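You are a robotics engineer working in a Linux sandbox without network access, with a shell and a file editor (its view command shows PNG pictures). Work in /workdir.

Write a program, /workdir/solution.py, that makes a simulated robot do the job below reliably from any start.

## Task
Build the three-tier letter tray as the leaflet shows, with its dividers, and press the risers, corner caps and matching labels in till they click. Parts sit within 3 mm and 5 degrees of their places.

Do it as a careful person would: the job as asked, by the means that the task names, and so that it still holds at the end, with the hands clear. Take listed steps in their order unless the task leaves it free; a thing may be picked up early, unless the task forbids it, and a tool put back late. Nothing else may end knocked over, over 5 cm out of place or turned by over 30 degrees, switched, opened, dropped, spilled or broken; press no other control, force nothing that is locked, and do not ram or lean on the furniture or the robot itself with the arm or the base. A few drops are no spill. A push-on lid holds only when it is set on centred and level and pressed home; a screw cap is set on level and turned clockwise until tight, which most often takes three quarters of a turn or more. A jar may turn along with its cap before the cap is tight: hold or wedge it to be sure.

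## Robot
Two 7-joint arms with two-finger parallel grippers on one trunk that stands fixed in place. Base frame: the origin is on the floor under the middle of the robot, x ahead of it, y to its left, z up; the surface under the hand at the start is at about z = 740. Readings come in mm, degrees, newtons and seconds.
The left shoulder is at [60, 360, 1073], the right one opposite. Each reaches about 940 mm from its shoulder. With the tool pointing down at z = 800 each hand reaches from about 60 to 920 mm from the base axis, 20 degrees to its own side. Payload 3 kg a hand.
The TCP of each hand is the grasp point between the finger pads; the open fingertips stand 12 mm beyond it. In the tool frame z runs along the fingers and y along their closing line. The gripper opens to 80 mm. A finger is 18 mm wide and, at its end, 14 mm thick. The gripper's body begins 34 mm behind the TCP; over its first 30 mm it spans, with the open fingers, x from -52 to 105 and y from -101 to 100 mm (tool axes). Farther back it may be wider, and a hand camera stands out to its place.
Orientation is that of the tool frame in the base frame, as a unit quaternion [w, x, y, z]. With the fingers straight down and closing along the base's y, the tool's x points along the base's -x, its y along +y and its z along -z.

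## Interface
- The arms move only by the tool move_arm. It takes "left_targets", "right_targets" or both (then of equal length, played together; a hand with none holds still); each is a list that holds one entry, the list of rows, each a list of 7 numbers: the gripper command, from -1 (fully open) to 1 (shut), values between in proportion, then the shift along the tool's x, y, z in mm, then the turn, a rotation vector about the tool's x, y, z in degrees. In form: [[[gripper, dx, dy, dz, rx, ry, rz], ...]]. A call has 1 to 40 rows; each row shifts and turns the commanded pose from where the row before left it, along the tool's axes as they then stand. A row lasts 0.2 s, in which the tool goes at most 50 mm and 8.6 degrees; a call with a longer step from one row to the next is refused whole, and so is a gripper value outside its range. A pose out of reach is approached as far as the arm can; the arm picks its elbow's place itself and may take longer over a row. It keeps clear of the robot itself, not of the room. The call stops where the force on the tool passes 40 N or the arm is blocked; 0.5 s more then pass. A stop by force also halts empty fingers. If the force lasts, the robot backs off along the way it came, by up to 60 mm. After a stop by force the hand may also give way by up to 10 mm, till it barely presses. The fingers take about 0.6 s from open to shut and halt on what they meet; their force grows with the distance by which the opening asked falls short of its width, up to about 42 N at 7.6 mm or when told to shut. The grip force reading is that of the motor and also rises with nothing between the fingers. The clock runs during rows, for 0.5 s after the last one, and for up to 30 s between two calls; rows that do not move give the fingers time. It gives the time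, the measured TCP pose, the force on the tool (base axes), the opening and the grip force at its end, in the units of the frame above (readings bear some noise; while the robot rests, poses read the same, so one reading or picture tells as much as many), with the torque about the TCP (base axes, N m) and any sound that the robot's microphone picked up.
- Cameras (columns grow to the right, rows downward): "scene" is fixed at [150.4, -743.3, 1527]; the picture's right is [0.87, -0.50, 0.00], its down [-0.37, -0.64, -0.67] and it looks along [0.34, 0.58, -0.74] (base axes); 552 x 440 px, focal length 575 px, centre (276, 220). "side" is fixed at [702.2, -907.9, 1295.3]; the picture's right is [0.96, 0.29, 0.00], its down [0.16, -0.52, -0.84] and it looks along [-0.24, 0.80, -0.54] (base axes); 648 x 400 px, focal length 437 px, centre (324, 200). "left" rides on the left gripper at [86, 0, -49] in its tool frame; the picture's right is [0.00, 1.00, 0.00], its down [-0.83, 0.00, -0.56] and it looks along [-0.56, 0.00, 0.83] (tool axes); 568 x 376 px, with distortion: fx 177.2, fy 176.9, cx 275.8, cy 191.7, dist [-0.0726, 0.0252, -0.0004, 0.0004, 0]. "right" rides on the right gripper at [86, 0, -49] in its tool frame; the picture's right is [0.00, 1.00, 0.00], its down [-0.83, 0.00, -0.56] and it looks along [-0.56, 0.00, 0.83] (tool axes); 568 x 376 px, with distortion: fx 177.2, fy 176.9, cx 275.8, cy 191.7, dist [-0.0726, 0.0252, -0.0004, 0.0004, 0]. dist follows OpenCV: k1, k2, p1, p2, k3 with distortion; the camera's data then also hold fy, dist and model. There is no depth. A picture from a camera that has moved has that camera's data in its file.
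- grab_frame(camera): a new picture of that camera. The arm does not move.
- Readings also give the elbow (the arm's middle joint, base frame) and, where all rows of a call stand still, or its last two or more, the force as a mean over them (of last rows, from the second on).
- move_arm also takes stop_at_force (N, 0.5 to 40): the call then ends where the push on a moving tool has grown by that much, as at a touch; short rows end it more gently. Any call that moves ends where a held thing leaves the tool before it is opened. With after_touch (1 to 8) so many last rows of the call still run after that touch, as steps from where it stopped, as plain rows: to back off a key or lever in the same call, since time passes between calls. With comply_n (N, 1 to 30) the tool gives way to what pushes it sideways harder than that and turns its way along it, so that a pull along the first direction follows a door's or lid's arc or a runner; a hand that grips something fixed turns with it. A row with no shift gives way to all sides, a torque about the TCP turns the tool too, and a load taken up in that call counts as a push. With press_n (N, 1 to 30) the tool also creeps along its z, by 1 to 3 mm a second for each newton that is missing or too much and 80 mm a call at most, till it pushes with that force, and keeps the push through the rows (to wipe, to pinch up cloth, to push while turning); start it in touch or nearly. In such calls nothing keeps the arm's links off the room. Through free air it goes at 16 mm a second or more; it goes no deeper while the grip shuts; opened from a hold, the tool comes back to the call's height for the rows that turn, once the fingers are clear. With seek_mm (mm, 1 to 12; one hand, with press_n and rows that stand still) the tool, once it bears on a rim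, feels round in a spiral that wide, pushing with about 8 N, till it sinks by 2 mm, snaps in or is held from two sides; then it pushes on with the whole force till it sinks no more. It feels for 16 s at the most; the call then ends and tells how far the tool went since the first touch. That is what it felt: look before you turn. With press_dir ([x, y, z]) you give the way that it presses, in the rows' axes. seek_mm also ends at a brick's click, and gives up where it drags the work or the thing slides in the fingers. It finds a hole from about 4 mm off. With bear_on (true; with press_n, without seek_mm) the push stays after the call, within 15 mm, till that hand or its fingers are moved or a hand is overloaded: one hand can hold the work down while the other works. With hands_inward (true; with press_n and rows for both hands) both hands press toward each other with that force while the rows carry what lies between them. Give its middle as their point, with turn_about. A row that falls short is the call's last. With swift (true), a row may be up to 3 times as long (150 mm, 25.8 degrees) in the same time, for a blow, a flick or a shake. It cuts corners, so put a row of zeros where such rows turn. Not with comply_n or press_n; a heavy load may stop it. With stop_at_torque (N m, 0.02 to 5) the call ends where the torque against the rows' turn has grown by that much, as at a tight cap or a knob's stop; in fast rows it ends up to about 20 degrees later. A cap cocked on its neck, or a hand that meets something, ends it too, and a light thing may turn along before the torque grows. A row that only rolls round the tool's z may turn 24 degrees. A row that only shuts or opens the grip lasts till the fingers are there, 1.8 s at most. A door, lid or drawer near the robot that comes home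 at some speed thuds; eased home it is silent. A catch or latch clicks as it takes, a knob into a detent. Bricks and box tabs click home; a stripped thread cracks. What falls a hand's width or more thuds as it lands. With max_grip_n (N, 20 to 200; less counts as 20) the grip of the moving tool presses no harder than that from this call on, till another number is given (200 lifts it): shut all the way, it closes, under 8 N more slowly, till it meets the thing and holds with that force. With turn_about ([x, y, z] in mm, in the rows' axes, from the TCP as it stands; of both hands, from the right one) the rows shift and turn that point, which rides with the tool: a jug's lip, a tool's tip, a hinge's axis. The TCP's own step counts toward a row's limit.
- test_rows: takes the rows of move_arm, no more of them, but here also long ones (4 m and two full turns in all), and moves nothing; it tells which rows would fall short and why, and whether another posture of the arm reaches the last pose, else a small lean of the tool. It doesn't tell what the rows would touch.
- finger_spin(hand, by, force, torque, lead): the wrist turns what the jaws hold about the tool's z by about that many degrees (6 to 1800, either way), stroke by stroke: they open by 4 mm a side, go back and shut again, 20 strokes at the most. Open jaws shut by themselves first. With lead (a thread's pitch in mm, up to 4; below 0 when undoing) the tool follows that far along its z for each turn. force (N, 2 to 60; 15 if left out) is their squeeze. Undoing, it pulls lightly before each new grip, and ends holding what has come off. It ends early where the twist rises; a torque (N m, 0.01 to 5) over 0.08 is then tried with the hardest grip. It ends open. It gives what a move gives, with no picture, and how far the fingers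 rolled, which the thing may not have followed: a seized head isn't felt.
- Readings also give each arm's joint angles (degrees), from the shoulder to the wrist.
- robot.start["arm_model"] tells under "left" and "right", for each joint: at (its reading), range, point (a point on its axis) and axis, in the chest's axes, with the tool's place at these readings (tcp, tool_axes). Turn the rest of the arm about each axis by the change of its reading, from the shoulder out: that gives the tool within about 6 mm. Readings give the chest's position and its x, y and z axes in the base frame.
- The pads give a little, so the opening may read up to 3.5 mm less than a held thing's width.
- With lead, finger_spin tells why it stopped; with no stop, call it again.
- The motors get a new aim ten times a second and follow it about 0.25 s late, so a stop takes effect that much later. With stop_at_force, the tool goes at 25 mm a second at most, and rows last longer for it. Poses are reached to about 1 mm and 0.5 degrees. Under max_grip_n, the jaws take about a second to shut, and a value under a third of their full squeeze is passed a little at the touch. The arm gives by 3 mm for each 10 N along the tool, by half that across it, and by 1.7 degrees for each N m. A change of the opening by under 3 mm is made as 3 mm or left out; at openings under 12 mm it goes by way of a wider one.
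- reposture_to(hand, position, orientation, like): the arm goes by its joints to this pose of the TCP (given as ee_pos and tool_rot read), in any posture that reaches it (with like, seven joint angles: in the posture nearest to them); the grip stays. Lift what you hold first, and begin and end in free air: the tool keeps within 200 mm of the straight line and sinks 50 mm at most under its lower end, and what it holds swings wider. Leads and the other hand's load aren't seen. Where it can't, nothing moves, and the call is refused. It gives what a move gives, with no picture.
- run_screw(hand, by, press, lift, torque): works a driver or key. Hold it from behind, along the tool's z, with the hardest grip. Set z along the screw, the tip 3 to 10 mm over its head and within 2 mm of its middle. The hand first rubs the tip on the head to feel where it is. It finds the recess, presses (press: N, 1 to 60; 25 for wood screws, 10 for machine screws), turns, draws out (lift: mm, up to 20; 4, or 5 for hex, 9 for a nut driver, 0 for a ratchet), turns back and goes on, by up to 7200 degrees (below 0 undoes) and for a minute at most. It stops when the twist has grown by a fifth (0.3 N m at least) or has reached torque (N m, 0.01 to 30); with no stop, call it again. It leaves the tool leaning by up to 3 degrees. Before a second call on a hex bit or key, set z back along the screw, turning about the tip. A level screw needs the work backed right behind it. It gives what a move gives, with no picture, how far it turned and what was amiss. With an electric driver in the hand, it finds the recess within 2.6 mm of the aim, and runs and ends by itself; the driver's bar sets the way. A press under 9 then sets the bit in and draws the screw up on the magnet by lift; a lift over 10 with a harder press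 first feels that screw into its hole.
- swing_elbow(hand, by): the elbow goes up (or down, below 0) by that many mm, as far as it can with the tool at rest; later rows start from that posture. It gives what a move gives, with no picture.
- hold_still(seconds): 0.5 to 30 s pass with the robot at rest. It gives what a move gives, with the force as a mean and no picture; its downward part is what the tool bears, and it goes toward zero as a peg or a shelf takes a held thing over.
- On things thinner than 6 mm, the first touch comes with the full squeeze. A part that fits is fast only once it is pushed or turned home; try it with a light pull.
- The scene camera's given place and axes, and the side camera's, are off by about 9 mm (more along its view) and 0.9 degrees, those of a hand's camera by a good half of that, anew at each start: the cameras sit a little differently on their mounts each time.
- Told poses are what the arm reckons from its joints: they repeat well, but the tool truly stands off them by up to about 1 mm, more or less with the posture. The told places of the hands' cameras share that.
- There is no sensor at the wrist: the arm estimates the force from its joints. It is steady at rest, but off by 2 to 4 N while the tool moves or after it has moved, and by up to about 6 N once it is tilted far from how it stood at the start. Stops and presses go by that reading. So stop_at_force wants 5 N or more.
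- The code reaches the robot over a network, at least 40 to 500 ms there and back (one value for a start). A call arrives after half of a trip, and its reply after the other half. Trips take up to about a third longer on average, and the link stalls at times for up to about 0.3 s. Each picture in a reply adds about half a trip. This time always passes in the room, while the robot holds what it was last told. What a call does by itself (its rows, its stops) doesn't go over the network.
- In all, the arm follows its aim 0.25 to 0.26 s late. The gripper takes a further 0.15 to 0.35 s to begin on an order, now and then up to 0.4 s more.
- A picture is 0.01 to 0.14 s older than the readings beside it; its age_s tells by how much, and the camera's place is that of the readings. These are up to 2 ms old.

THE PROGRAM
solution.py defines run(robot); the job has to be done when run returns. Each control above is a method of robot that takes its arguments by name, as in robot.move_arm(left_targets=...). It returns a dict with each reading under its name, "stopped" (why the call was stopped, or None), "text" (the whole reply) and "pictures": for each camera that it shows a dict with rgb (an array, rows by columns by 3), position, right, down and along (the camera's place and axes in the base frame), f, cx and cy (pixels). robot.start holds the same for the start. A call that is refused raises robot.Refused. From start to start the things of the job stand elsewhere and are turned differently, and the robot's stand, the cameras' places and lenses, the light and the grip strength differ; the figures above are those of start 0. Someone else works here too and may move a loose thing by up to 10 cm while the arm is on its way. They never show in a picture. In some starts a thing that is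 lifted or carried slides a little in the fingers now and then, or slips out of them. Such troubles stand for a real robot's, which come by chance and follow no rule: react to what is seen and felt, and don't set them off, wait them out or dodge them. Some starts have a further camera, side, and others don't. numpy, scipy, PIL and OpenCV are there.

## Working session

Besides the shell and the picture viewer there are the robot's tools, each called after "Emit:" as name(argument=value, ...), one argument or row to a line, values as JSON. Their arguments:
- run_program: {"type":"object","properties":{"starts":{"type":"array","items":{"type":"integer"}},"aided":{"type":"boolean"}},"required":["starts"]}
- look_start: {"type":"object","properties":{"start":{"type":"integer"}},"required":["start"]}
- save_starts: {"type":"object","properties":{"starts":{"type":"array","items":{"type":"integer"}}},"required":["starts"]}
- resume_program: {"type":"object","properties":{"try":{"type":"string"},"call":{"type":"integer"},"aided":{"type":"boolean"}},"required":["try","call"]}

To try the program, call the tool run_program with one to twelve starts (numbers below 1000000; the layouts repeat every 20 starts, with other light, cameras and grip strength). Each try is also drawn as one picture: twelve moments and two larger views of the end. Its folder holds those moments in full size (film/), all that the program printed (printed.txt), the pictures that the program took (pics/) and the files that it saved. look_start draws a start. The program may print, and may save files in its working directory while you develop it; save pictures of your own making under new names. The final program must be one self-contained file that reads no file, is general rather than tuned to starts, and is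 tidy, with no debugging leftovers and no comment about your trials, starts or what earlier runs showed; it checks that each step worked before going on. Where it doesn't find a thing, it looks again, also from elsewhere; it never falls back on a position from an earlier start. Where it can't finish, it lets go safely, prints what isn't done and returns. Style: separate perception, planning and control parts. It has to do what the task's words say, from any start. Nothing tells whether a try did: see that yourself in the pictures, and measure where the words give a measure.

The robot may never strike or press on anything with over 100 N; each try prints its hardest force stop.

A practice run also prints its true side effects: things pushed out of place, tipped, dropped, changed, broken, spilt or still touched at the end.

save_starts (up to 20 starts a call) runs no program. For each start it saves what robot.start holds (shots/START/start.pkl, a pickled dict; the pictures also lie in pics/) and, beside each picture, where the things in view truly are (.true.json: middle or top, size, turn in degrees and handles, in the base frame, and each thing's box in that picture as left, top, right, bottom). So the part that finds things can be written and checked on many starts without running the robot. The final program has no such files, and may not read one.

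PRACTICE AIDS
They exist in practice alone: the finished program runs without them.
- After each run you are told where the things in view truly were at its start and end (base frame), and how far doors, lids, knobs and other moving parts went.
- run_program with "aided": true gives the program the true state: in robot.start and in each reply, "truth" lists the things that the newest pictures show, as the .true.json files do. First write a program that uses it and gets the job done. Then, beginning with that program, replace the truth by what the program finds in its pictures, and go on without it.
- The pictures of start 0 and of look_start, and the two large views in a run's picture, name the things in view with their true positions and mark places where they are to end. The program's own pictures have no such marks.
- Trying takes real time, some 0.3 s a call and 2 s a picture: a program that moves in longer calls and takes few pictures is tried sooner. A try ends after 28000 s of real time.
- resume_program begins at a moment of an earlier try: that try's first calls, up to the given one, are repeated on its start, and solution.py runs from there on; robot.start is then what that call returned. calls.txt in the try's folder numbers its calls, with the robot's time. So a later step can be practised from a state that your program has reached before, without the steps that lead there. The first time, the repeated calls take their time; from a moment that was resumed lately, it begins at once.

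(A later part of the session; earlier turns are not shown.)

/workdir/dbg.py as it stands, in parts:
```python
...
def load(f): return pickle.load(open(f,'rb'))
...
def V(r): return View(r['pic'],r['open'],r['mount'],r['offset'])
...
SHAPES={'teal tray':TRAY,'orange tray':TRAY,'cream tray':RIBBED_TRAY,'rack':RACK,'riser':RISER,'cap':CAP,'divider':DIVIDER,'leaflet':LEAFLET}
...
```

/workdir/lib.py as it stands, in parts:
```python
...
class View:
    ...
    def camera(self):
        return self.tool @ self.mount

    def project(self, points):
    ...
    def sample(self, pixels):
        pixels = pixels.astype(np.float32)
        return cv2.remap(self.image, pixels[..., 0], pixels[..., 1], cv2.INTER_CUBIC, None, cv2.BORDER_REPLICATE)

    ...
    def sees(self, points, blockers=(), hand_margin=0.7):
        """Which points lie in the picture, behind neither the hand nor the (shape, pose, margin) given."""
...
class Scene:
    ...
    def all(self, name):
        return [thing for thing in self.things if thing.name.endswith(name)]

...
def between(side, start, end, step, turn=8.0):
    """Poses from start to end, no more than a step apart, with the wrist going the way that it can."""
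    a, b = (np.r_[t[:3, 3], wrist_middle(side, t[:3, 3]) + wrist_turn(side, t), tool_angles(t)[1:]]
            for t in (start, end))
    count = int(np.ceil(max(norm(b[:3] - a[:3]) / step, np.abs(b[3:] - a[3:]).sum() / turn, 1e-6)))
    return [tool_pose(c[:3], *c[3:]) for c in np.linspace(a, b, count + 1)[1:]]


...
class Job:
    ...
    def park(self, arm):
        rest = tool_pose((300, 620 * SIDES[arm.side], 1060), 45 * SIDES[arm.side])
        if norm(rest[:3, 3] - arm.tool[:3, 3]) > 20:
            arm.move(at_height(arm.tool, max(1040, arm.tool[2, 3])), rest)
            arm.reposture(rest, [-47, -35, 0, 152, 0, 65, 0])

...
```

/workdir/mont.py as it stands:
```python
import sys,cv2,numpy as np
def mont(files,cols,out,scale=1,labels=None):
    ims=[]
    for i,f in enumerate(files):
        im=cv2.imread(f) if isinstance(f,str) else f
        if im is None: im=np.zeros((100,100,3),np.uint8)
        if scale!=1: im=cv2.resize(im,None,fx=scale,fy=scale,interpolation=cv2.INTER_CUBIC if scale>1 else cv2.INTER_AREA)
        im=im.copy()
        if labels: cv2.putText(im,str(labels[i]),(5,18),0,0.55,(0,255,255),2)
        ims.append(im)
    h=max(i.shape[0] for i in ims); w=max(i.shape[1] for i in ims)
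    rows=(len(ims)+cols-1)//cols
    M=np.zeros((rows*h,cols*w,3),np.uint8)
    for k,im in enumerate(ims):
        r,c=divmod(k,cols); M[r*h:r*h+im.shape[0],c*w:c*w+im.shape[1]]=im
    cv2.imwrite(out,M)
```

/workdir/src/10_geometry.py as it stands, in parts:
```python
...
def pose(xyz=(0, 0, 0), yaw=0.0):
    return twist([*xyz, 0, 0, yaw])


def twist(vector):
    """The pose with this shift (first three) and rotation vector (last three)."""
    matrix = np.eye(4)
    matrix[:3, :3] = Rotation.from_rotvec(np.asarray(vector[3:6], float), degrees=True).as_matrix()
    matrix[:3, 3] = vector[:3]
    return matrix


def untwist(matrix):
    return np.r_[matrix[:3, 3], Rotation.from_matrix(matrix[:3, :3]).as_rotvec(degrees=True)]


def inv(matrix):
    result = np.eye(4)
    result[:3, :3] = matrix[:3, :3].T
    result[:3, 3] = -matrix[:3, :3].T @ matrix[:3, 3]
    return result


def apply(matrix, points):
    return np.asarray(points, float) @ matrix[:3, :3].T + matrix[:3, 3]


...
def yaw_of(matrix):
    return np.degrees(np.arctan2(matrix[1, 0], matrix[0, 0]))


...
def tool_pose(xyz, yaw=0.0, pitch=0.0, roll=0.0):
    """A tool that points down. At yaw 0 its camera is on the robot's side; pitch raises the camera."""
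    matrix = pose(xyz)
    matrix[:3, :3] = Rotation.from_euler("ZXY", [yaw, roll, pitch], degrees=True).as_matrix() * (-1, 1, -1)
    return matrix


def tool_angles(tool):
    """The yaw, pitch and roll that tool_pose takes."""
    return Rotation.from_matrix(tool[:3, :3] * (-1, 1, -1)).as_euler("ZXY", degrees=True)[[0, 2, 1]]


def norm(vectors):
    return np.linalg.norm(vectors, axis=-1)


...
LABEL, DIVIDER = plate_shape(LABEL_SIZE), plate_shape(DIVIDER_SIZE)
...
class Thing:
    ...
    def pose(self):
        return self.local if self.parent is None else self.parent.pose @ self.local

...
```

```bash
cd /workdir && cat src/60_job.py dev/hook.py dev/stats.py resume.sh build.sh
```

```text
# ============================================================================= job

# Where a camera looks from: x, y (to the arm's own side), z, the tool's yaw (likewise) and the opening.
SURVEY = [(470, 450, 1060, 0, 80), (430, 230, 1060, 0, 30), (490, 90, 1050, -90, 80),
          (540, 190, 990, 0, 50), (350, 190, 990, 0, 80)]
# How far each part goes down from first touching its seat, and how hard it is pressed home.
SINKS = {RISER: PIN, CAP: PIN, LABEL: POCKET_TOP - POCKET_FLOOR, DIVIDER: TRAY_HEIGHT - TRAY_FLOOR,
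         TRAY: RISER_TOP - RISER_BODY, RIBBED_TRAY: RISER_TOP - RISER_BODY}
PRESSES = {RISER: (20, 26), CAP: (12, 20), LABEL: (15, 20, 26), TRAY: (7,), RIBBED_TRAY: (7,), DIVIDER: (7,)}
# Where to try next, along the tool's x and y, when a part lands beside its hole.
PECKS = [(0, 0), (0, 0), (0.8, 0), (-0.8, 0), (0, 0.7), (0, -0.7), (1.5, 0), (-1.5, 0),
         (0.8, 0.8), (-0.8, -0.8), (0.8, -0.8), (-0.8, 0.8)]


class Job:
    def __init__(self, robot):
        self.arms = {side: Arm(robot, side) for side in SIDES}
        self.scene = Scene()

    def travel(self, arm, goal, load=None):
        obstacles = Obstacles(self.scene.apart_from(*(self.scene.family(load) if load else ())))
        carried = load and (load.shape, load.local)
        arm.move(*obstacles.route(arm.side, arm.tool, goal, max(arm.opening, arm.asked_opening), carried))

    def park(self, arm):
        rest = tool_pose((300, 620 * SIDES[arm.side], 1060), 45 * SIDES[arm.side])
        if norm(rest[:3, 3] - arm.tool[:3, 3]) > 20:
            arm.move(at_height(arm.tool, max(1040, arm.tool[2, 3])), rest)
            arm.reposture(rest, [-47, -35, 0, 152, 0, 65, 0])

    def survey(self):
        views = {side: [] for side in SIDES}
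        for arm in self.arms.values():
            self.park(arm)
        for side, arm in self.arms.items():
            for x, y, z, yaw, arm.asked_opening in SURVEY:
                eye = viewpoint((x, y * SIDES[side], z), yaw * SIDES[side], 20)
                arm.move(eye)
                arm.move(eye)
                views[side].append(arm.look())
            self.park(arm)
            arm.mount, _ = find_mount(views[side])
        everywhere = views["left"] + views["right"]
        for _ in range(2):
            if len(self.scene.all("tray") + self.scene.all("rack")) < 5:
                find_trays(self.scene, everywhere)
                find_racks(self.scene, everywhere)
                for side, arm in self.arms.items():
                    arm.mount, _ = calibrate_on(self.scene, views[side])
        for rack in self.scene.all("rack"):
            find_rack_contents(self.scene, rack, everywhere)
        find_leaflet(self.scene, everywhere)
        find_caps(self.scene, everywhere)
        return views

    def use(self, side):
        for arm in self.arms.values():
            self.park(arm)
        return self.arms[side]

    def overlook(self, arm, point, load=None):
        """Two views of the table round a point."""
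        views = []
        for dx, z in ((-40, 1060), (30, 1020)):
            self.travel(arm, viewpoint((np.clip(point[0] + dx, 330, 540), point[1], z), 0, 20), load)
            arm.move(arm.tool)
            views.append(arm.look())
        return views

    def search(self, arm, thing, load=None):
        """Find a tray or rack again that is no longer where it was."""
        views = self.overlook(arm, thing.pose[:3, 3], load)
        last = thing.pose
        edges = level_edges(thing.shape.edges.moved(last), 150)
        for place in sweep([(edges, views)], last, 130, 60, 4.0, 4):
            thing.root.pose = place @ inv(thing.pose) @ thing.root.pose
            if refit(self.scene, thing, views).score > 0.5:
                return
        thing.root.pose = last @ inv(thing.pose) @ thing.root.pose
        raise Trouble(f"the {thing.name} is not to be found")

    def confirm(self, arm, part):
        """Look at a part from just over its grasp, and bring its pose up to date."""
        view = arm.look()
        if part.shape is CAP and part.parent is None:
            others = self.scene.apart_from(part)
            score, where = fit_cap([view], part.pose[:3, 3], TABLE_Z, others)
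            part.pose = where
        else:
            stand = part.parent or part
            if refit(self.scene, stand, [view]).score < 0.5:
                self.search(arm, stand)

    def take(self, part, seat):
        """Pick a part up so that it can go into the seat; give the arm that holds it."""
        grip = GRIPS[part.shape]
        for _ in range(4):
            plan = plan_transfer(self.scene, part, seat)
            if plan is None:
                raise Trouble(f"no way to take the {part.name}")
            arm, planned_for = self.use(plan.side), part.pose
            arm.asked_opening = grip.opening
            self.travel(arm, raised(plan.grasp, 60 if part.name.endswith("tray") else 25))
            self.confirm(arm, part)
            if norm(difference(part.pose, planned_for)) < 4 and norm(arm.tool[:2, 3] - plan.grasp[:2, 3]) < 4:
                break
        else:
            raise Trouble(f"the {part.name} does not stay put")
        grasp = part.pose @ inv(planned_for) @ plan.grasp
        arm.settle_at(grasp, 0.5)
        arm.grip(0)
        if abs(arm.opening - grip.width) > 1.5:
            raise Trouble(f"missed the {part.name}")
        part.attach(arm)
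        if not part.name.endswith("tray"):
            part.local = shifted(part.local, (0, -part.local[1, 3], 0))
        arm.move(raised(arm.tool, 12), step=4.0)
        return arm

    def insert(self, arm, part, tray, seat):
        """Bring the held part into a seat of a tray, and let go of it."""
        sink = SINKS[part.shape]
        obstacles = Obstacles(self.scene.apart_from(part))
        _, where = best_seating(obstacles, arm.side, part.shape, part.local, tray.pose @ seat)
        seat = inv(tray.pose) @ where

        def tool_at(height):
            return raised(tray.pose @ seat, height) @ inv(part.local)

        def hover(height):
            inward = (part.pose[:3, 3] - arm.tool[:3, 3]) @ arm.tool[:3, 1]
            tool = tool_at(height)
            return tool @ pose((0, 30 * np.sign(inward), 0)) if part.name.endswith("tray") else tool

        self.travel(arm, hover(sink + 32), part)
        for peck in PECKS:
            view = arm.look()
            refit_held(self.scene, part, view)
            if refit(self.scene, tray, [view]).score < 0.5:
                self.search(arm, tray, part)
                self.travel(arm, hover(sink + 32), part)
                continue
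            aside = pose(yaw=tool_angles(arm.tool)[0])[:3, :2] @ peck
            arm.move(tool_at(sink + 12))
            arm.settle_at(shifted(tool_at(sink + 1), aside))
            arm.touch(sink + 5 if part.shape is not DIVIDER else sink + 3)
            height = (part.pose - tray.pose @ seat)[2, 3]
            if height < -2.5:
                raise Trouble('no touch')
            if height < sink - 0.9:
                for force in PRESSES[part.shape]:
                    clicked = arm.press(force)
                    if clicked:
                        break
                if clicked or (part.shape not in (RISER, CAP, LABEL) and (part.pose - tray.pose @ seat)[2, 3] < 2):
                    break
            arm.move(tool_at(sink + 12), hover(sink + 12))
        else:
            raise Trouble(f"the {part.name} does not find its seat")
        part.attach(tray, seat)
        arm.grip(GRIPS[part.shape].width + 8)
        arm.move(raised(arm.tool, 30), step=8.0)
        refit(self.scene, tray, [arm.look()])

    def fit_in(self, parts, tray, seat):
        if any(t.parent is tray and norm(t.local[:3, 3] - seat[:3, 3]) < 5 for t in self.scene.things):
            return
        plans = [(plan.cost + norm(part.pose[:3, 3] - (tray.pose @ seat)[:3, 3]) / 500, i) for i, part in enumerate(parts)
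                 for plan in [plan_transfer(self.scene, part, tray.pose @ seat)] if plan]
        if not plans:
            raise Trouble(f"no way to take a {parts[0].name}")
        part = parts[min(plans)[1]]
        self.insert(self.take(part, tray.pose @ seat), part, tray, seat)

    def loose(self, name):
        return [part for part in self.scene.all(name) if part.root is not self.scene["teal tray"]]

    def build(self):
        below = None
        for colour in COLOURS:
            tray = self.scene[colour + " tray"]
            if below:
                self.fit_in([tray], below, pose((0, 0, TRAY_HEIGHT + RISER_BODY)))
            self.fit_in(self.loose(colour + " label"), tray, pose((0, POCKET_Y, POCKET_FLOOR)))
            for corner in CORNERS:
                self.fit_in(self.loose("cap" if colour == "cream" else "riser"), tray, pose((*corner, TRAY_HEIGHT)))
            below = tray
        for y in SLOT_YS:
            self.fit_in(self.loose("divider"), below, pose((0, y, TRAY_FLOOR)))


def run(robot):
    job = Job(robot)
    try:
        job.survey()
        job.build()
    except Trouble as trouble:
        print("not finished:", trouble)
    for arm in job.arms.values():
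        job.park(arm)


import pickle, time, sys
np.set_printoptions(precision=2, suppress=True, linewidth=200)
LOG, JOB = [], []
def dump_scene(scene):
    return [(t.name, t.pose, scene.things.index(t.parent) if isinstance(t.parent, Thing) else None, getattr(t, 'row', None)) for t in scene.things]
def say(*a): print(f'[{CALLS[0]}]', *a, file=open('log.txt', 'a'))
CALLS = [0]
class Counted:
    def __init__(s, r): s.r = r; s.start = r.start; s.Refused = r.Refused; s.last = None
    def __getattr__(s, n):
        f = getattr(s.r, n)
        def g(**k):
            CALLS[0] += 1; rep = f(**k); s.last = rep
            if n != 'grab_frame':
                print(CALLS[0], n, *[np.round(np.r_[rep[h + '_ee_pos'], rep[h + '_joint angles']]).astype(int).tolist() for h in SIDES if h + '_ee_pos' in rep], file=open('joints.txt', 'a'))
                extra = [l for l in rep['text'].split('\n') if l and not l.startswith(('stops so', 'left_', 'right_', 'time_s', 'chest', 'left joints', 'right joints', 'truth'))]
                if extra and not (k.get('stop_at_force') == 5.0 and len(extra) == 1 and 'stopped' in extra[0]): say('  #', str(extra)[:300])
            return rep
        return g
def _saving_look(self):
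    rep = self.robot.grab_frame(camera=self.side); picture = rep["pictures"][self.side]
    view = View(picture, self.opening, self.mount, self.camera_offset)
    view.raw = dict(pic=picture, open=self.opening, mount=self.mount, offset=self.camera_offset, side=self.side, call=CALLS[0], scene=dump_scene(JOB[0].scene), truth=rep.get('truth'), by=sys._getframe(1).f_code.co_name)
    pickle.dump(view.raw, open(f'v{CALLS[0]:04d}.pkl', 'wb'))
    return view
Arm.look = _saving_look
_init = Job.__init__
def _init2(self, robot): JOB[:] = [self]; _init(self, Counted(robot))
Job.__init__ = _init2
_refit = refit
def refit(scene, thing, views, *a, **k):
    p = thing.pose; f = _refit(scene, thing, views, *a, **k); say('  refit', thing.name, difference(f.pose, p), f'{f.score:.2f} {f.support:.0f}'); return f
_refit_held = refit_held
def refit_held(scene, part, view):
    p = part.local; f = _refit_held(scene, part, view); say('  held', part.name, difference(part.local, p), f'{f.score:.2f} {f.support:.0f}'); return f
_fit_cap = fit_cap
def fit_cap(views, near, *a):
    r = _fit_cap(views, near, *a); say('  cap', round(r[0], 2), r[1][:3, 3], r[1][:3, 2]); return r
_take = Job.take
def _take2(self, part, *a, **k):
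    p = part.pose; arm = _take(self, part, *a, **k); say('TOOK', part.name, p[:3, 3], arm.side, tool_angles(arm.tool).round(), 'open', arm.opening, 'cpu', round(time.process_time())); return arm
Job.take = _take2
CUR = {}
_insert = Job.insert
def _insert2(self, arm, part, tray, seat, *a, **k):
    CUR.update(part=part, tray=tray, seat=seat); return _insert(self, arm, part, tray, seat, *a, **k)
Job.insert = _insert2
def off(arm):
    d = CUR['part'].pose[:3, 3] - (CUR['tray'].pose @ CUR['seat'])[:3, 3]
    return pose(yaw=tool_angles(arm.tool)[0])[:3, :3].T @ d
_touch = Arm.touch
def _touch2(self, *a, **k):
    b = off(self); r = _touch(self, *a, **k); say('  touch', b, '->', off(self), 'F', self.force, tool_angles(self.tool).round(), r); return r
Arm.touch = _touch2
_press = Arm.press
def _press2(self, *a, **k):
    r = _press(self, *a, **k); say('  press', a, r, off(self), 'F', self.force); self.look(); return r
Arm.press = _press2
SHAPE_NAMES = {'TRAY': TRAY, 'RIBBED_TRAY': RIBBED_TRAY, 'RISER': RISER, 'CAP': CAP, 'RACK': RACK, 'LEAFLET': LEAFLET, 'LABEL': LABEL, 'DIVIDER': DIVIDER}
def save_state(job):
    T = job.scene.things
    st = dict(things=[(t.name, [k for k, v in SHAPE_NAMES.items() if v is t.shape][0], t.local, T.index(t.parent) if isinstance(t.parent, Thing) else None, getattr(t, 'row', None)) for t in T],
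              arms={s: (a.mount, a.camera_offset, a.asked_opening) for s, a in job.arms.items()}, call=CALLS[0])
    pickle.dump(st, open(f'state{CALLS[0]:04d}.pkl', 'wb'))
def load_state(job, st):
    for n, k, local, par, row in st['things']:
        job.scene.add(n, SHAPE_NAMES[k], local).row = row
    for t, (n, k, local, par, row) in zip(job.scene.things, st['things']):
        t.parent = None if par is None else job.scene.things[par]
    for s, a in job.arms.items(): a.mount, a.camera_offset, a.asked_opening = st['arms'][s]
    CALLS[0] = st['call']
_fit_in = Job.fit_in
def _fit_in2(self, *a, **k):
    save_state(self); return _fit_in(self, *a, **k)
Job.fit_in = _fit_in2

_fit_in3 = Job.fit_in
def _fit_in4(self, parts, tray, seat):
    if parts and parts[0].shape is CAP: parts = [p for p in parts if p.parent is not None] 
    if not parts: return
    try:
        return _fit_in3(self, parts, tray, seat)
    except Trouble as t:
        say('TROUBLE', parts[0].name, t); print('TROUBLE', CALLS[0], parts[0].name, str(t)[:100])
        for arm in self.arms.values():
            for p in self.scene.things[:]:
                if p.parent is arm:
                    if arm.opening > 1.5 or 'left the tool' not in str(t) and arm.opening > 1.5: raise
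                    self.scene.things.remove(p)
                    arm.asked_opening = 80
                    arm.move(at_height(arm.tool, 1040))
                    here = arm.tool[:3, 3].copy()
                    for x, y, z, yaw, arm.asked_opening in SURVEY:
                        eye = viewpoint((x, y * SIDES[arm.side], max(z, 1040)), yaw * SIDES[arm.side], 20); arm.move(eye); arm.move(eye); arm.look()
                    if p.name.endswith('tray'): raise
Job.fit_in = _fit_in4
#!/bin/bash
# usage: resume.sh runs/NNN_startS CALL [extra files] : builds solution.py that continues from the saved state
cd /workdir; f=$1/state$(printf %04d $2).pkl; shift; shift
python - "$f" <<'PY' > /tmp/resume_part.py
import sys,base64
print("\nimport base64\n_STATE = pickle.loads(base64.b64decode('%s'))"%base64.b64encode(open(sys.argv[1],'rb').read()).decode())
print("_init3 = Job.__init__\ndef _init4(self, robot):\n    robot.start.setdefault('pictures', {})\n    for s in SIDES: robot.start['pictures'].setdefault(s, {'position': np.zeros(3)})\n    _init3(self, robot); load_state(self, _STATE)\nJob.__init__ = _init4\nJob.survey = lambda self: None")
PY
./build.sh dev/hook.py /tmp/resume_part.py "$@"
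#!/bin/bash
cd /workdir; cat src/*.py "$@" > solution.py; cat src/*.py > lib.py
```

```bash
cd /workdir && ls shots | tr '\n' ' '; ls shots/0 shots/0/pics; python - <<'E'
import json,glob,os
import numpy as np
for s in range(20):
    seen={}
    for f in glob.glob(f'shots/{s}/**/*.true.json',recursive=True):
        d=json.load(open(f))
        L=d if isinstance(d,list) else d.get('things',d)
        for t in L:
            if 'cap' in t['name'] : seen[t['name']+str(t.get('centre',t.get('middle')))]=t
    print(s,[(tuple(int(v) for v in t.get('centre',t.get('middle'))),t.get('tilt')) for t in seen.values()])
E
grep -rh "test_rows" --include=*.py . | grep -v solution | head -5; grep -rh -i "fall short\|falls short\|would meet" runs/*/printed.txt runs/*/log.txt | cut -c1-400 | sort | uniq | head -8
```

```text
0 1 10 11 12 13 14 15 16 17 18 19 2 3 4 5 6 7 8 9 shots/0:
pics
start.pkl

shots/0/pics:
000_left.json
000_left.png
000_left.true.json
000_right.json
000_right.png
000_right.true.json
000_scene.json
000_scene.png
000_scene.true.json
000_side.json
000_side.png
000_side.true.json
0 [((575, 123, 756), 0)]
1 [((445, 278, 749), 0)]
2 [((527, 215, 756), 0)]
3 [((552, 211, 749), 0)]
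4 [((524, 325, 749), 0)]
5 [((440, 257, 749), 0)]
6 [((454, 285, 749), 0)]
7 [((525, 123, 756), 0)]
8 [((508, 322, 749), 0)]
9 [((524, 109, 756), 0)]
10 [((507, 255, 749), 0)]
11 [((525, 173, 756), 0)]
12 [((484, 257, 749), 0)]
13 [((526, 259, 749), 0)]
14 [((525, 123, 756), 0)]
15 [((522, 145, 749), 0)]
16 [((521, 163, 756), 0)]
17 [((525, 173, 756), 0)]
18 [((525, 173, 756), 0)]
19 [((493, 192, 749), 0)]
    print(robot.test_rows(left_targets=[[[-1,0,0,0,0,0,170]]]))
    print(robot.test_rows(left_targets=[[[-1,0,0,0,0,0,170]]]))
[39]   # ['right hand out of reach, approached as far as the arm can: row 27 (row 27: the arm would meet the other arm; short by 18.0 mm and 4.0 degrees)']
```

```bash
cd /workdir && cat dbg.py t13.py t16.py ev.py; grep -H TROUBLE runs/019*/log.txt | cut -c1-170; python - <<'E'
import pickle
s=pickle.load(open('shots/0/start.pkl','rb'))
print(s.keys()); 
m=s['arm_model']['left']
print(m if len(str(m))<2500 else str(m)[:2500])
E
```

```text
from lib import *
import pickle
from mont import mont
np.set_printoptions(precision=2,suppress=True,linewidth=170)
def load(f): return pickle.load(open(f,'rb'))
def draw(view,matches,sc=3,crop=None):
    im=cv2.resize(np.ascontiguousarray(view.image.astype(np.uint8)[:,:,::-1]),None,fx=sc,fy=sc,interpolation=cv2.INTER_CUBIC)
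    for m in matches:
        for p,o,c in zip(m.pixel,m.offset,m.contrast):
            cv2.circle(im,tuple(np.round(((p+.5)*sc-.5)*16).astype(int)),14,(0,255,0) if abs(o)<.7 and c>6 else (255,0,255),-1,cv2.LINE_AA,4)
    if crop=='auto':
        p=np.vstack([m.pixel for m in matches]);lo=np.maximum(p.min(0)-10,0);hi=p.max(0)+10;crop=(*lo.astype(int),*hi.astype(int))
    if crop: im=im[int(crop[1]*sc):int(crop[3]*sc),int(crop[0]*sc):int(crop[2]*sc)]
    return im
def V(r): return View(r['pic'],r['open'],r['mount'],r['offset'])
def crop_at(v,p,r=30,sc=4,matches=()):
    px=v.project(np.array(p,float)).astype(int); x0,y0=np.clip(px-r,0,(568-2*r,376-2*r))
    return draw(v,matches,sc,(x0,y0,x0+2*r,y0+2*r))
SHAPES={'teal tray':TRAY,'orange tray':TRAY,'cream tray':RIBBED_TRAY,'rack':RACK,'riser':RISER,'cap':CAP,'divider':DIVIDER,'leaflet':LEAFLET}
def scene_of(L):
    sc=Scene()
    for n,p,par,row in L: t=sc.add(n,SHAPES.get(n,LABEL),p); t.row=row
    for t,(n,p,par,row) in zip(sc.things,L):
        if par is not None: t.attach(sc.things[par])
    return sc
import sys
from dbg import *
run=sys.argv[1]; ims=[]
for c in sys.argv[2:]:
    r=load(f'runs/{run}/v{int(c):04d}.pkl'); v=V(r); sc=scene_of(r['scene'])
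    ms=[match_group(v,[(t.shape,t.pose)],sc.apart_from(t),1.5) for t in sc.things if t.shape is not LEAFLET]
    ims.append(draw(v,[m for m in ms if len(m.pixel)],2))
    if r['truth']: print(c,[(t['name'],t.get('middle'),t.get('turn')) for t in r['truth'] if 'teal letter' in t['name']])
cv2.imwrite('v/a.png',np.vstack([np.hstack(ims[i:i+2]+[np.zeros_like(ims[0])]*(2-len(ims[i:i+2]))) for i in range(0,len(ims),2)]))
import sys
from dbg import *
run=sys.argv[1]; ims=[]
for c in sys.argv[2:]:
    r=load(f'runs/{run}/v{int(c):04d}.pkl'); v=V(r); sc=scene_of(r['scene'])
    ms=[match_group(v,[(t.shape,t.pose)],sc.apart_from(t),1.5) for t in sc.things if norm(t.pose[:3,3]-v.tool[:3,3])<160]
    p=apply(v.tool,(0,0,22))
    ims+=[crop_at(v,p,55,4),crop_at(v,p,55,4,ms)]
cv2.imwrite('v/a.png',np.vstack([np.hstack(ims[0::2]),np.hstack(ims[1::2])]))
import sys,re,glob,numpy as np
for d in sorted(glob.glob(f'runs/{sys.argv[1]}_start*'),key=lambda s:int(s.split('start')[1])):
    out=[];n=0;pecks=0
    for l in open(d+'/log.txt'):
        if 'TOOK' in l: n+=1; cur=l.split('TOOK ')[1].split(' [')[0]
        if ' touch ' in l: pecks+=1
        m=re.search(r'^\[(\d+)\]\s+(held|refit) (.*?) \[(.*?)\] (\S+) (\S+)',l)
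        if m:
            v=np.array(m[4].split(),float)
            if np.abs(v[:3]).max()>3.5 or np.abs(v[3:]).max()>3 or float(m[5])<.55: out.append(f'{m[1]} {m[2]} {m[3]} {v.round().astype(int).tolist()} {m[5]}')
        if 'left the tool' in l or 'thud' in l or 'reach' in l: 
            if '#' in l: out.append(l.strip()[:130]+' @'+cur)
    print(d,n,'taken',pecks,'touches'); print('   '+'\n   '.join(out[:int(sys.argv[2]) if len(sys.argv)>2 else 7]))
runs/019_start10/log.txt:[659] TROUBLE cap the cap does not find its seat
runs/019_start11/log.txt:[229] TROUBLE orange tray the teal tray is not to be found
runs/019_start12/log.txt:[661] TROUBLE cap the cap does not find its seat
runs/019_start13/log.txt:[188] TROUBLE orange tray the left arm was stopped: stopped in row 4 (left hand): the held thing left the tool; the commanded pose is now the mea
runs/019_start14/log.txt:[687] TROUBLE cap the cap does not find its seat
runs/019_start16/log.txt:[678] TROUBLE cap the cap does not find its seat
runs/019_start17/log.txt:[225] TROUBLE orange label the right arm was stopped: out of reach
runs/019_start17/log.txt:[712] TROUBLE cap the cap does not find its seat
runs/019_start7/log.txt:[607] TROUBLE cap the cap does not find its seat
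runs/019_start9/log.txt:[380] TROUBLE cream label no way to take a cream label
runs/019_start9/log.txt:[574] TROUBLE cap the cap does not find its seat
dict_keys(['stopped', 'text', 'time_s', 'left_ee_pos', 'left_tool_rot', 'left_force', 'left_ft_torque', 'left_opening', 'left_gripper_force', 'left_joint angles', 'left_elbow', 'right_ee_pos', 'right_tool_rot', 'right_force', 'right_ft_torque', 'right_opening', 'right_gripper_force', 'right_joint angles', 'right_elbow', 'chest position', 'chest axes', 'pictures', 'arm_model'])
{'at': [20.33, 8.41, 5.75, 118.39, -1.18, 53.26, 26.71], 'range': [[-164.0, 164.0], [-99.0, 99.0], [-164.0, 164.0], [6.0, 174.0], [-164.0, 164.0], [-33.0, 179.0], [-209.0, 119.0]], 'point': [[60.0, 360.0, 0.0], [60.0, 360.0, 0.0], [103.4, 343.9, 312.6], [176.6, 308.0, 300.6], [496.4, 149.2, 136.9], [496.4, 149.2, 136.9], [575.1, 109.8, 29.9]], 'axis': [[0.0, 0.0, -1.0], [0.3475, 0.9377, 0.0], [-0.1372, 0.0508, -0.9892], [0.4386, 0.8986, -0.0147], [-0.7161, 0.3593, 0.5984], [0.4497, 0.8932, 0.0019], [-0.0006, -0.0018, 1.0]], 'slides': [False, False, False, False, False, False, False], 'tcp': [575.2, 110.0, -70.1], 'tool_axes': [[-1.0, 0.0003, -0.0006], [0.0003, 1.0, 0.0018], [0.0006, 0.0018, -1.0]]}
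```

```bash
cd /workdir && python - <<'E'
from dbg import *
import glob
for s in (7,9,10,11,12,13,14,15,16,17):
    f=sorted(glob.glob(f'runs/019_start{s}/state*.pkl'))[0]; st=load(f)
    T=st['things']
    print(s,'loose caps',[tuple(t[2][:2,3].round().astype(int).tolist()) for t in T if t[0]=='cap' and t[3] is None],'racks',[(*t[2][:2,3].round().astype(int).tolist(),round(yaw_of(t[2]))) for t in T if t[0]=='rack'],'teal',[(*t[2][:2,3].round().astype(int).tolist(),round(yaw_of(t[2]))) for t in T if t[0]=='teal tray'])
fs=sorted(glob.glob('runs/019_start9/v*.pkl'))
ims=[load(f)['pic']['rgb'][:,:,::-1] for f in (fs[1],fs[3],fs[6],fs[8])]
cv2.imwrite('v/a.png',cv2.resize(np.vstack([np.hstack(ims[:2]),np.hstack(ims[2:])]),None,fx=1.3,fy=1.3))
E
```

```text
7 loose caps [] racks [(449, -209, 0), (449, 150, 0)] teal [(490, -38, -91)]
9 loose caps [(574, -152)] racks [(449, -209, 0), (449, 139, -2)] teal [(493, -29, -90)]
10 loose caps [(506, 254), (604, -216)] racks [(449, 200, 0), (450, -160, 0)] teal [(524, 17, -81)]
11 loose caps [(634, -216)] racks [(450, 200, 0), (450, -159, 0)] teal [(470, 24, -83)]
12 loose caps [(484, 256)] racks [(453, 196, -1), (450, -160, 0)] teal [(466, 17, -94)]
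13 loose caps [(526, 258), (526, -266), (630, -212)] racks [(456, 198, 1), (450, -161, 0)] teal [(494, 14, -93)]
14 loose caps [(608, -152)] racks [(449, 150, 0), (449, -210, 0)] teal [(459, -26, -97)]
15 loose caps [(522, 146), (554, -220), (398, -238)] racks [(449, 200, 0), (451, -143, 1)] teal [(495, 20, -90)]
16 loose caps [(630, -222), (444, -226)] racks [(446, 192, -1), (460, -151, -1)] teal [(484, 20, -85)]
17 loose caps [(432, -276), (634, -158)] racks [(451, -160, 0), (451, 200, 0)] teal [(476, 21, 100)]
```

View /workdir/v/a.png

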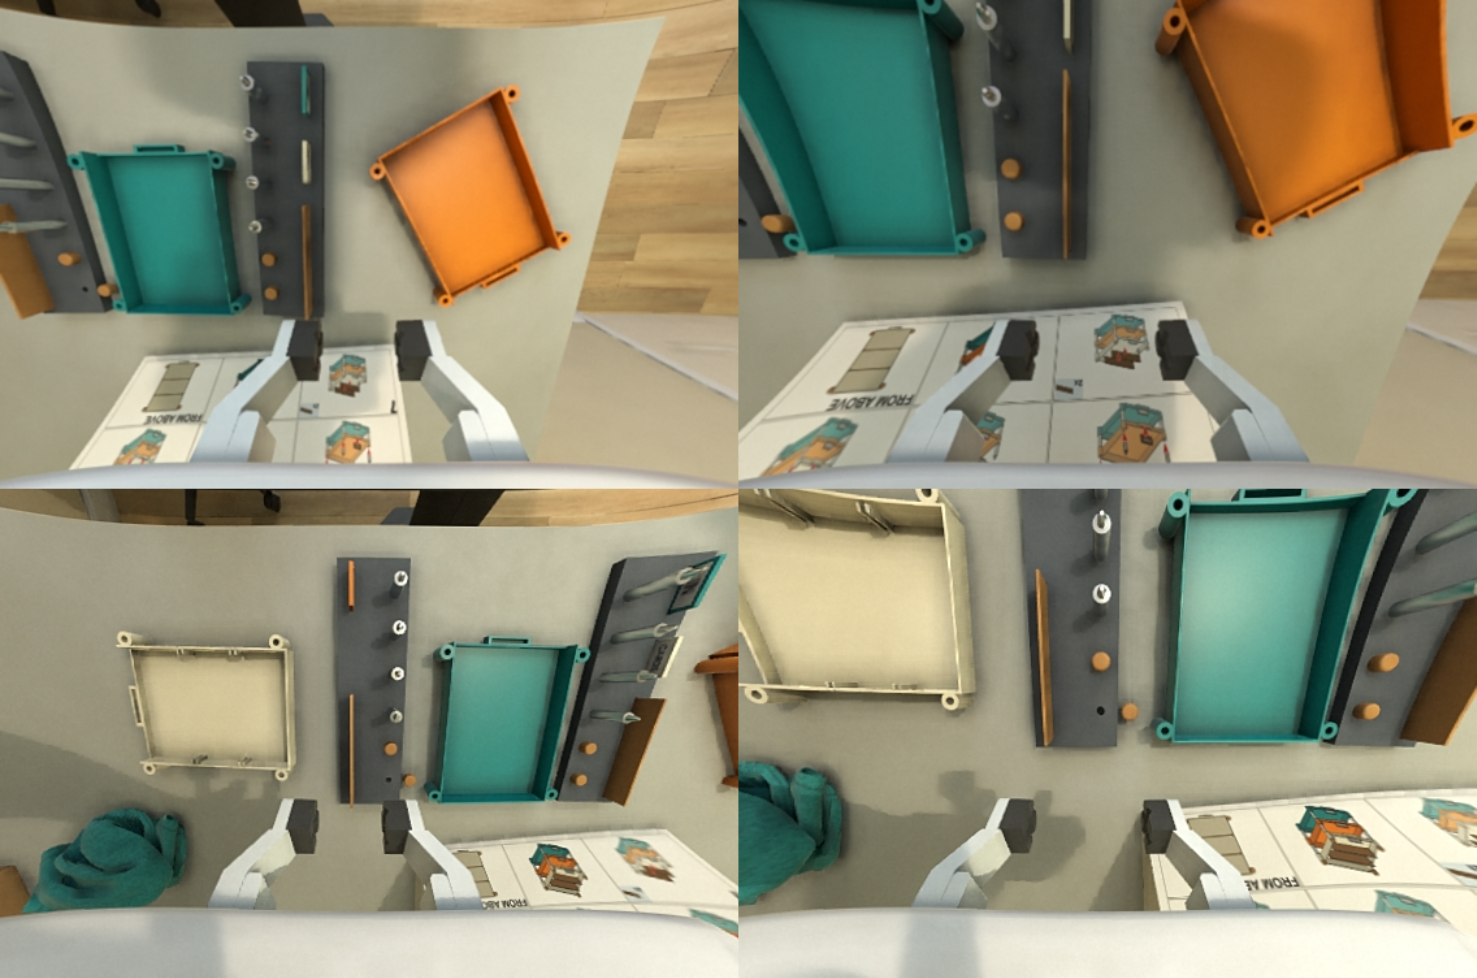

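```bash
cd /workdir
cat > dev/e8.py <<'E'

def run(robot):
    np.set_printoptions(precision=1, suppress=True, linewidth=200)
    job = Job(robot)
    for arm in job.arms.values(): job.park(arm)
    def rows(arm, stops):
        stops = [arm.tool] + stops
        poses = [p for a, b in zip(stops, stops[1:]) for p in between(arm.side, a, b, 300, 45)]
        return [[0.3, *map(float, untwist(inv(a) @ b))] for a, b in zip([arm.tool] + poses, poses)]
    def test(l, r):
        L, R = rows(job.arms['left'], l), rows(job.arms['right'], r)
        n = max(len(L), len(R)); z = [[0.3, 0, 0, 0, 0, 0, 0]]
        rep = robot.test_rows(left_targets=[L + z * (n - len(L))], right_targets=[R + z * (n - len(R))])
        return rep
    first = True
    for name, giver, tz in (('riser camdown', tool_pose((0, 0, 8), 0, -90), 33), ('inverted', tool_pose((0, 0, -13), 0, 180), 14.5)):
      for share in (0.5, 1.0) if name != 'inverted' else (0.5,):
        for spin in (0, 90, 180, 270):
          for psi in (0, 45, 90, -45) if name != 'inverted' else (0, 90, 180, 270):
            taker = tool_pose((0, 0, tz), spin)
            ang = 90 if name != 'inverted' else 180
            # part tipped so that the giver (at part -x side) points down by (1-share)*ang less
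            if name == 'inverted':
                W = pose((470, 0, 930), 90) @ twist([0, 0, 0, 0, -90, 0]) @ pose(yaw=psi)
            else:
                W = pose((470, 0, 930), -90 + psi) @ twist([0, 0, 0, 0, (1 - share) * ang, 0])
            g, t = W @ giver, W @ taker
            rep = test([g @ pose((0, 0, -60)), g], [t @ pose((0, 0, -60)), t])
            if first: print({k: v for k, v in rep.items() if k != 'truth'}); first = False
            print(name, share, spin, psi, g[:3, 2], tool_angles(g).round(), tool_angles(t).round(), rep['text'][:230].replace('\n', ' '))
E
./build.sh dev/e8.py
```

```text
(no output)
```

Emit:
run_program(
  starts=[7],
  aided=true,
)

```text
start 7: the program ran to its end; ended at 18 s after 52 calls; force stops 0; side effects: none; picture: runs/020_start7/film.png
truly, at the start (base frame, mm): teal letter tray middle [485.0, -39.0, 756.0], turned -91.0 degrees; orange letter tray middle [587.0, 362.0, 755.0], turned 69.0 degrees; cream letter tray middle [487.0, -444.0, 755.0], turned 92.0 degrees; tray divider middle [528.0, 177.0, 765.0], turned 0.0 degrees; tray divider middle [528.0, -237.0, 765.0], turned 0.0 degrees; aluminium riser middle [325.0, 123.0, 777.0], turned -90.0 degrees; aluminium riser middle [325.0, -183.0, 777.0], turned -90.0 degrees; aluminium riser middle [375.0, 123.0, 777.0], turned -90.0 degrees; aluminium riser middle [375.0, -183.0, 777.0], turned -90.0 degrees; teal label tab middle [322.0, 177.0, 760.0], turned 0.0 degrees; aluminium riser middle [425.0, 123.0, 777.0], turned -90.0 degrees; aluminium riser middle [425.0, -183.0, 777.0], turned -90.0 degrees; aluminium riser middle [475.0, 123.0, 777.0], turned -90.0 degrees; aluminium riser middle [475.0, -183.0, 777.0], turned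 -90.0 degrees; orange label tab middle [322.0, -237.0, 760.0], turned 0.0 degrees; corner cap middle [525.0, 123.0, 756.0], turned -90.0 degrees
truly, at the end (base frame, mm): teal letter tray middle [485.0, -39.0, 756.0], turned -91.0 degrees; orange letter tray middle [587.0, 362.0, 755.0], turned 69.0 degrees; cream letter tray middle [487.0, -444.0, 755.0], turned 92.0 degrees; tray divider middle [528.0, 177.0, 765.0], turned 0.0 degrees; tray divider middle [528.0, -237.0, 765.0], turned 0.0 degrees; aluminium riser middle [325.0, 123.0, 777.0], turned -90.0 degrees; aluminium riser middle [325.0, -183.0, 777.0], turned -90.0 degrees; aluminium riser middle [375.0, 123.0, 777.0], turned -90.0 degrees; aluminium riser middle [375.0, -183.0, 777.0], turned -90.0 degrees; teal label tab middle [322.0, 177.0, 760.0], turned 0.0 degrees; aluminium riser middle [425.0, 123.0, 777.0], turned -90.0 degrees; aluminium riser middle [425.0, -183.0, 777.0], turned -90.0 degrees; aluminium riser middle [475.0, 123.0, 777.0], turned -90.0 degrees; aluminium riser middle [475.0, -183.0, 777.0], turned -90.0 degrees; orange label tab middle [322.0, -237.0, 760.0], turned 0.0 degrees; corner cap middle [525.0, 123.0, 756.0], turned -90.0 degrees
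.] [180.   0. -90.] right hand would fall short: row 3, 4, 5, 6, 7, 8, 9 (row 3: the arm would meet the robot's body; short by 8.0 mm and 3.0 degrees; another posture of the arm reaches the last pose)
inverted 0.5 90 90 [-0. -1.  0.] [  0.   0. -90.] [-90.  90.  -0.] every row is in reach
inverted 0.5 90 180 [-0. -1.  0.] [-90. -90.   0.] [-0.  0. 90.] left hand would fall short: row 2, 3, 4, 5, 6 (row 2: joint 2, 4 at its end (1 is at the shoulder); short by 63.0 mm and 17.0 degrees; another posture of the arm reaches the last pose)
inverted 0.5 90 270 [-0. -1.  0.] [180.   0.  90.] [ 90. -90.   0.] left hand would fall short: row 3, 4, 5, 6, 7, 8, 9 (row 3: the arm would meet the robot's body; short by 8.0 mm and 3.0 degrees; another posture of the arm reaches the last pose) right hand would fall short: row 2, 3, 4, 5, 6, 7,
inverted 0.5 180 0 [-0. -1.  0.] [90. 90.  0.] [-90.  90.  -0.] every row is in reach
inverted 0.5 180 90 [-0. -1.  0.] [  0.   0. -90.] [-0.  0. 90.] every row is in reach
inverted 0.5 180 180 [-0. -1.  0.] [-90. -90.   0.] [ 90. -90.   0.] left hand would fall short: row 2, 3, 4, 5, 6, 7 (row 2: joint 2, 4 at its end (1 is at the shoulder); short by 63.0 mm and 17.0 degrees; another posture of the arm reaches the last pose) right hand would fall short: row 2, 3, 4, 
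inverted 0.5 180 270 [-0. -1.  0.] [180.   0.  90.] [180.   0. -90.] left hand would fall short: row 3, 4, 5, 6, 7, 8, 9 (row 3: the arm would meet the robot's body; short by 8.0 mm and 3.0 degrees; another posture of the arm reaches the last pose) right hand would fall short: row 3, 4, 5, 6, 7, 8,
inverted 0.5 270 0 [-0. -1.  0.] [90. 90.  0.] [-0.  0. 90.] every row is in reach
inverted 0.5 270 90 [-0. -1.  0.] [  0.   0. -90.] [ 90. -90.   0.] right hand would fall short: row 2, 3, 4, 5, 6, 7 (row 2: joint 2, 4 at its end (1 is at the shoulder); short by 25.0 mm and 7.0 degrees; another posture of the arm reaches the last pose)
inverted 0.5 270 180 [-0. -1.  0.] [-90. -90.   0.] [180.   0. -90.] left hand would fall short: row 2, 3, 4, 5, 6, 7, 8 (row 2: joint 2, 4 at its end (1 is at the shoulder); short by 63.0 mm and 17.0 degrees; another posture of the arm reaches the last pose) right hand would fall short: row 3, 4, 
inverted 0.5 270 270 [-0. -1.  0.] [180.   0.  90.] [-90.  90.  -0.] left hand would fall short: row 3, 4, 5, 6, 7, 8, 9 (row 3: the arm would meet the robot's body; short by 8.0 mm and 3.0 degrees; another posture of the arm reaches the last pose)
```

```bash
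cd /workdir && head -1 runs/020_start7/printed.txt | cut -c1-500; tail -n +2 runs/020_start7/printed.txt | sed -E 's/hand would fall short: row [0-9, ]+//g; s/short by.*//; s/\(1 is at the shoulder\)//; s/every row is in reach/OK/; s/\[[^]]*\] //' | grep -v "^inverted" | cut -c1-130
```

```text
{'stopped': None, 'text': 'every row is in reach', 'every row is in reach': '', 'pictures': {}}
riser camdown 0.5 0 0 [-90. -45.   0.] [-90.  45.   0.] OK
riser camdown 0.5 0 45 [-45. -45.   0.] [-45.  45.   0.] OK
riser camdown 0.5 0 90 [ -0. -45.   0.] [-0. 45.  0.] OK
riser camdown 0.5 0 -45 [-135.  -45.    0.] [-135.   45.    0.] OK
riser camdown 0.5 90 0 [-90. -45.   0.] [-0.  0. 45.] OK
riser camdown 0.5 90 45 [-45. -45.   0.] [45.  0. 45.] OK
riser camdown 0.5 90 90 [ -0. -45.   0.] [90.  0. 45.] OK
riser camdown 0.5 90 -45 [-135.  -45.    0.] [-45.   0.  45.] OK
riser camdown 0.5 180 0 [-90. -45.   0.] [ 90. -45.   0.] OK
riser camdown 0.5 180 45 [-45. -45.   0.] [135. -45.   0.] OK
riser camdown 0.5 180 90 [ -0. -45.   0.] [180. -45.   0.] OK
riser camdown 0.5 180 -45 [-135.  -45.    0.] [ 45. -45.   0.] OK
riser camdown 0.5 270 0 [-90. -45.   0.] [180.  -0. -45.] OK
riser camdown 0.5 270 45 [-45. -45.   0.] [-135.   -0.  -45.] OK
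riser camdown 0.5 270 90 [ -0. -45.   0.] [-90.  -0. -45.] OK
riser camdown 0.5 270 -45 [-135.  -45.    0.] [135.   0. -45.] OK
riser camdown 1.0 0 0 [-90. -90.   0.] [-90.   0.   0.] left (row 2: joint 2, 4 at its end ; 
riser camdown 1.0 0 45 [-45. -90.  -0.] [-45.   0.   0.] left (row 2: joint 2, 4 at its end ; 
riser camdown 1.0 0 90 [ -0. -90.   0.] [-0.  0.  0.] left (row 1: joint 2, 4 at its end ; 
riser camdown 1.0 0 -45 [-135.  -90.    0.] [-135.    0.    0.] OK
riser camdown 1.0 90 0 [-90. -90.   0.] [-0.  0.  0.] left (row 2: joint 2, 4 at its end ; 
riser camdown 1.0 90 45 [-45. -90.  -0.] [45.  0.  0.] left (row 2: joint 2, 4 at its end ; 
riser camdown 1.0 90 90 [ -0. -90.   0.] [90.  0.  0.] left (row 1: joint 2, 4 at its end ; 
riser camdown 1.0 90 -45 [-135.  -90.    0.] [-45.   0.   0.] OK
riser camdown 1.0 180 0 [-90. -90.   0.] [90.  0.  0.] left (row 2: joint 2, 4 at its end ; 
riser camdown 1.0 180 45 [-45. -90.  -0.] [135.   0.   0.] left (row 2: joint 2, 4 at its end ; 
riser camdown 1.0 180 90 [ -0. -90.   0.] [180.   0.   0.] left (row 1: joint 2, 4 at its end ; 
riser camdown 1.0 180 -45 [-135.  -90.    0.] [45.  0.  0.] OK
riser camdown 1.0 270 0 [-90. -90.   0.] [180.   0.   0.] left (row 2: joint 2, 4 at its end ; 
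riser camdown 1.0 270 45 [-45. -90.  -0.] [-135.    0.    0.] left (row 2: joint 2, 4 at its end ; 
riser camdown 1.0 270 90 [ -0. -90.   0.] [-90.   0.   0.] left (row 1: joint 2, 4 at its end ; 
riser camdown 1.0 270 -45 [-135.  -90.    0.] [135.   0.   0.] OK
solution.py:1006: UserWarning: Gimbal lock detected. Setting third angle to zero since it is not possible to uniquely determine al
  a, b = (np.r_[t[:3, 3], wrist_middle(side, t[:3, 3]) + wrist_turn(side, t), tool_angles(t)[1:]]
```

```bash
cd /workdir && python - <<'E'
from dbg import *
import glob
best={}
for f in sorted(glob.glob('runs/019_start15/v*.pkl')+glob.glob('runs/019_start17/v*.pkl')+glob.glob('runs/019_start9/v*.pkl')):
    r=load(f); v=V(r)
    for n,p,par,row in r['scene']:
        if 'label' in n or n=='divider':
            c=apply(p,(0,0,16)); d=apply(inv(p),v.camera[:3,3])-(0,0,16)
            px=v.project(c)
            if par is None or not v.sees(c[None],[(SHAPES.get(m,LABEL),q,0) for m,q,_,_ in r['scene'] if q is not p]).all() or not (35<px[0]<530 and 35<px[1]<340): continue
            q=abs(d[1])/norm(d)**3
            k=(n,np.sign(d[1]))
            if q>best.get(k,(0,))[0]: best[k]=(q,v,p,f,n)
ims=[]
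for k,(q,v,p,f,n) in sorted(best.items(),key=lambda e:e[0]):
    w=80 if n=='divider' else 34
    X,Z=np.meshgrid(np.linspace(-w,w,340)*-k[1],np.linspace(w+14,14-w,340))
    im=v.sample(v.project(apply(p,np.stack([X,X*0+k[1]*2.5,Z],-1))))
    ims.append(np.clip(im,0,255).astype(np.uint8)[:,:,::-1]); print(k,f)
cv2.imwrite('v/a.png',np.vstack([np.hstack(ims[0::2]),np.hstack(ims[1::2])]))
E
```

```text
('cream label', np.float64(-1.0)) runs/019_start17/v0506.pkl
('cream label', np.float64(1.0)) runs/019_start9/v0333.pkl
('divider', np.float64(-1.0)) runs/019_start9/v0384.pkl
('divider', np.float64(1.0)) runs/019_start17/v0513.pkl
('orange label', np.float64(-1.0)) runs/019_start17/v0305.pkl
('orange label', np.float64(1.0)) runs/019_start9/v0270.pkl
('teal label', np.float64(-1.0)) runs/019_start17/v0094.pkl
('teal label', np.float64(1.0)) runs/019_start17/v0122.pkl
```

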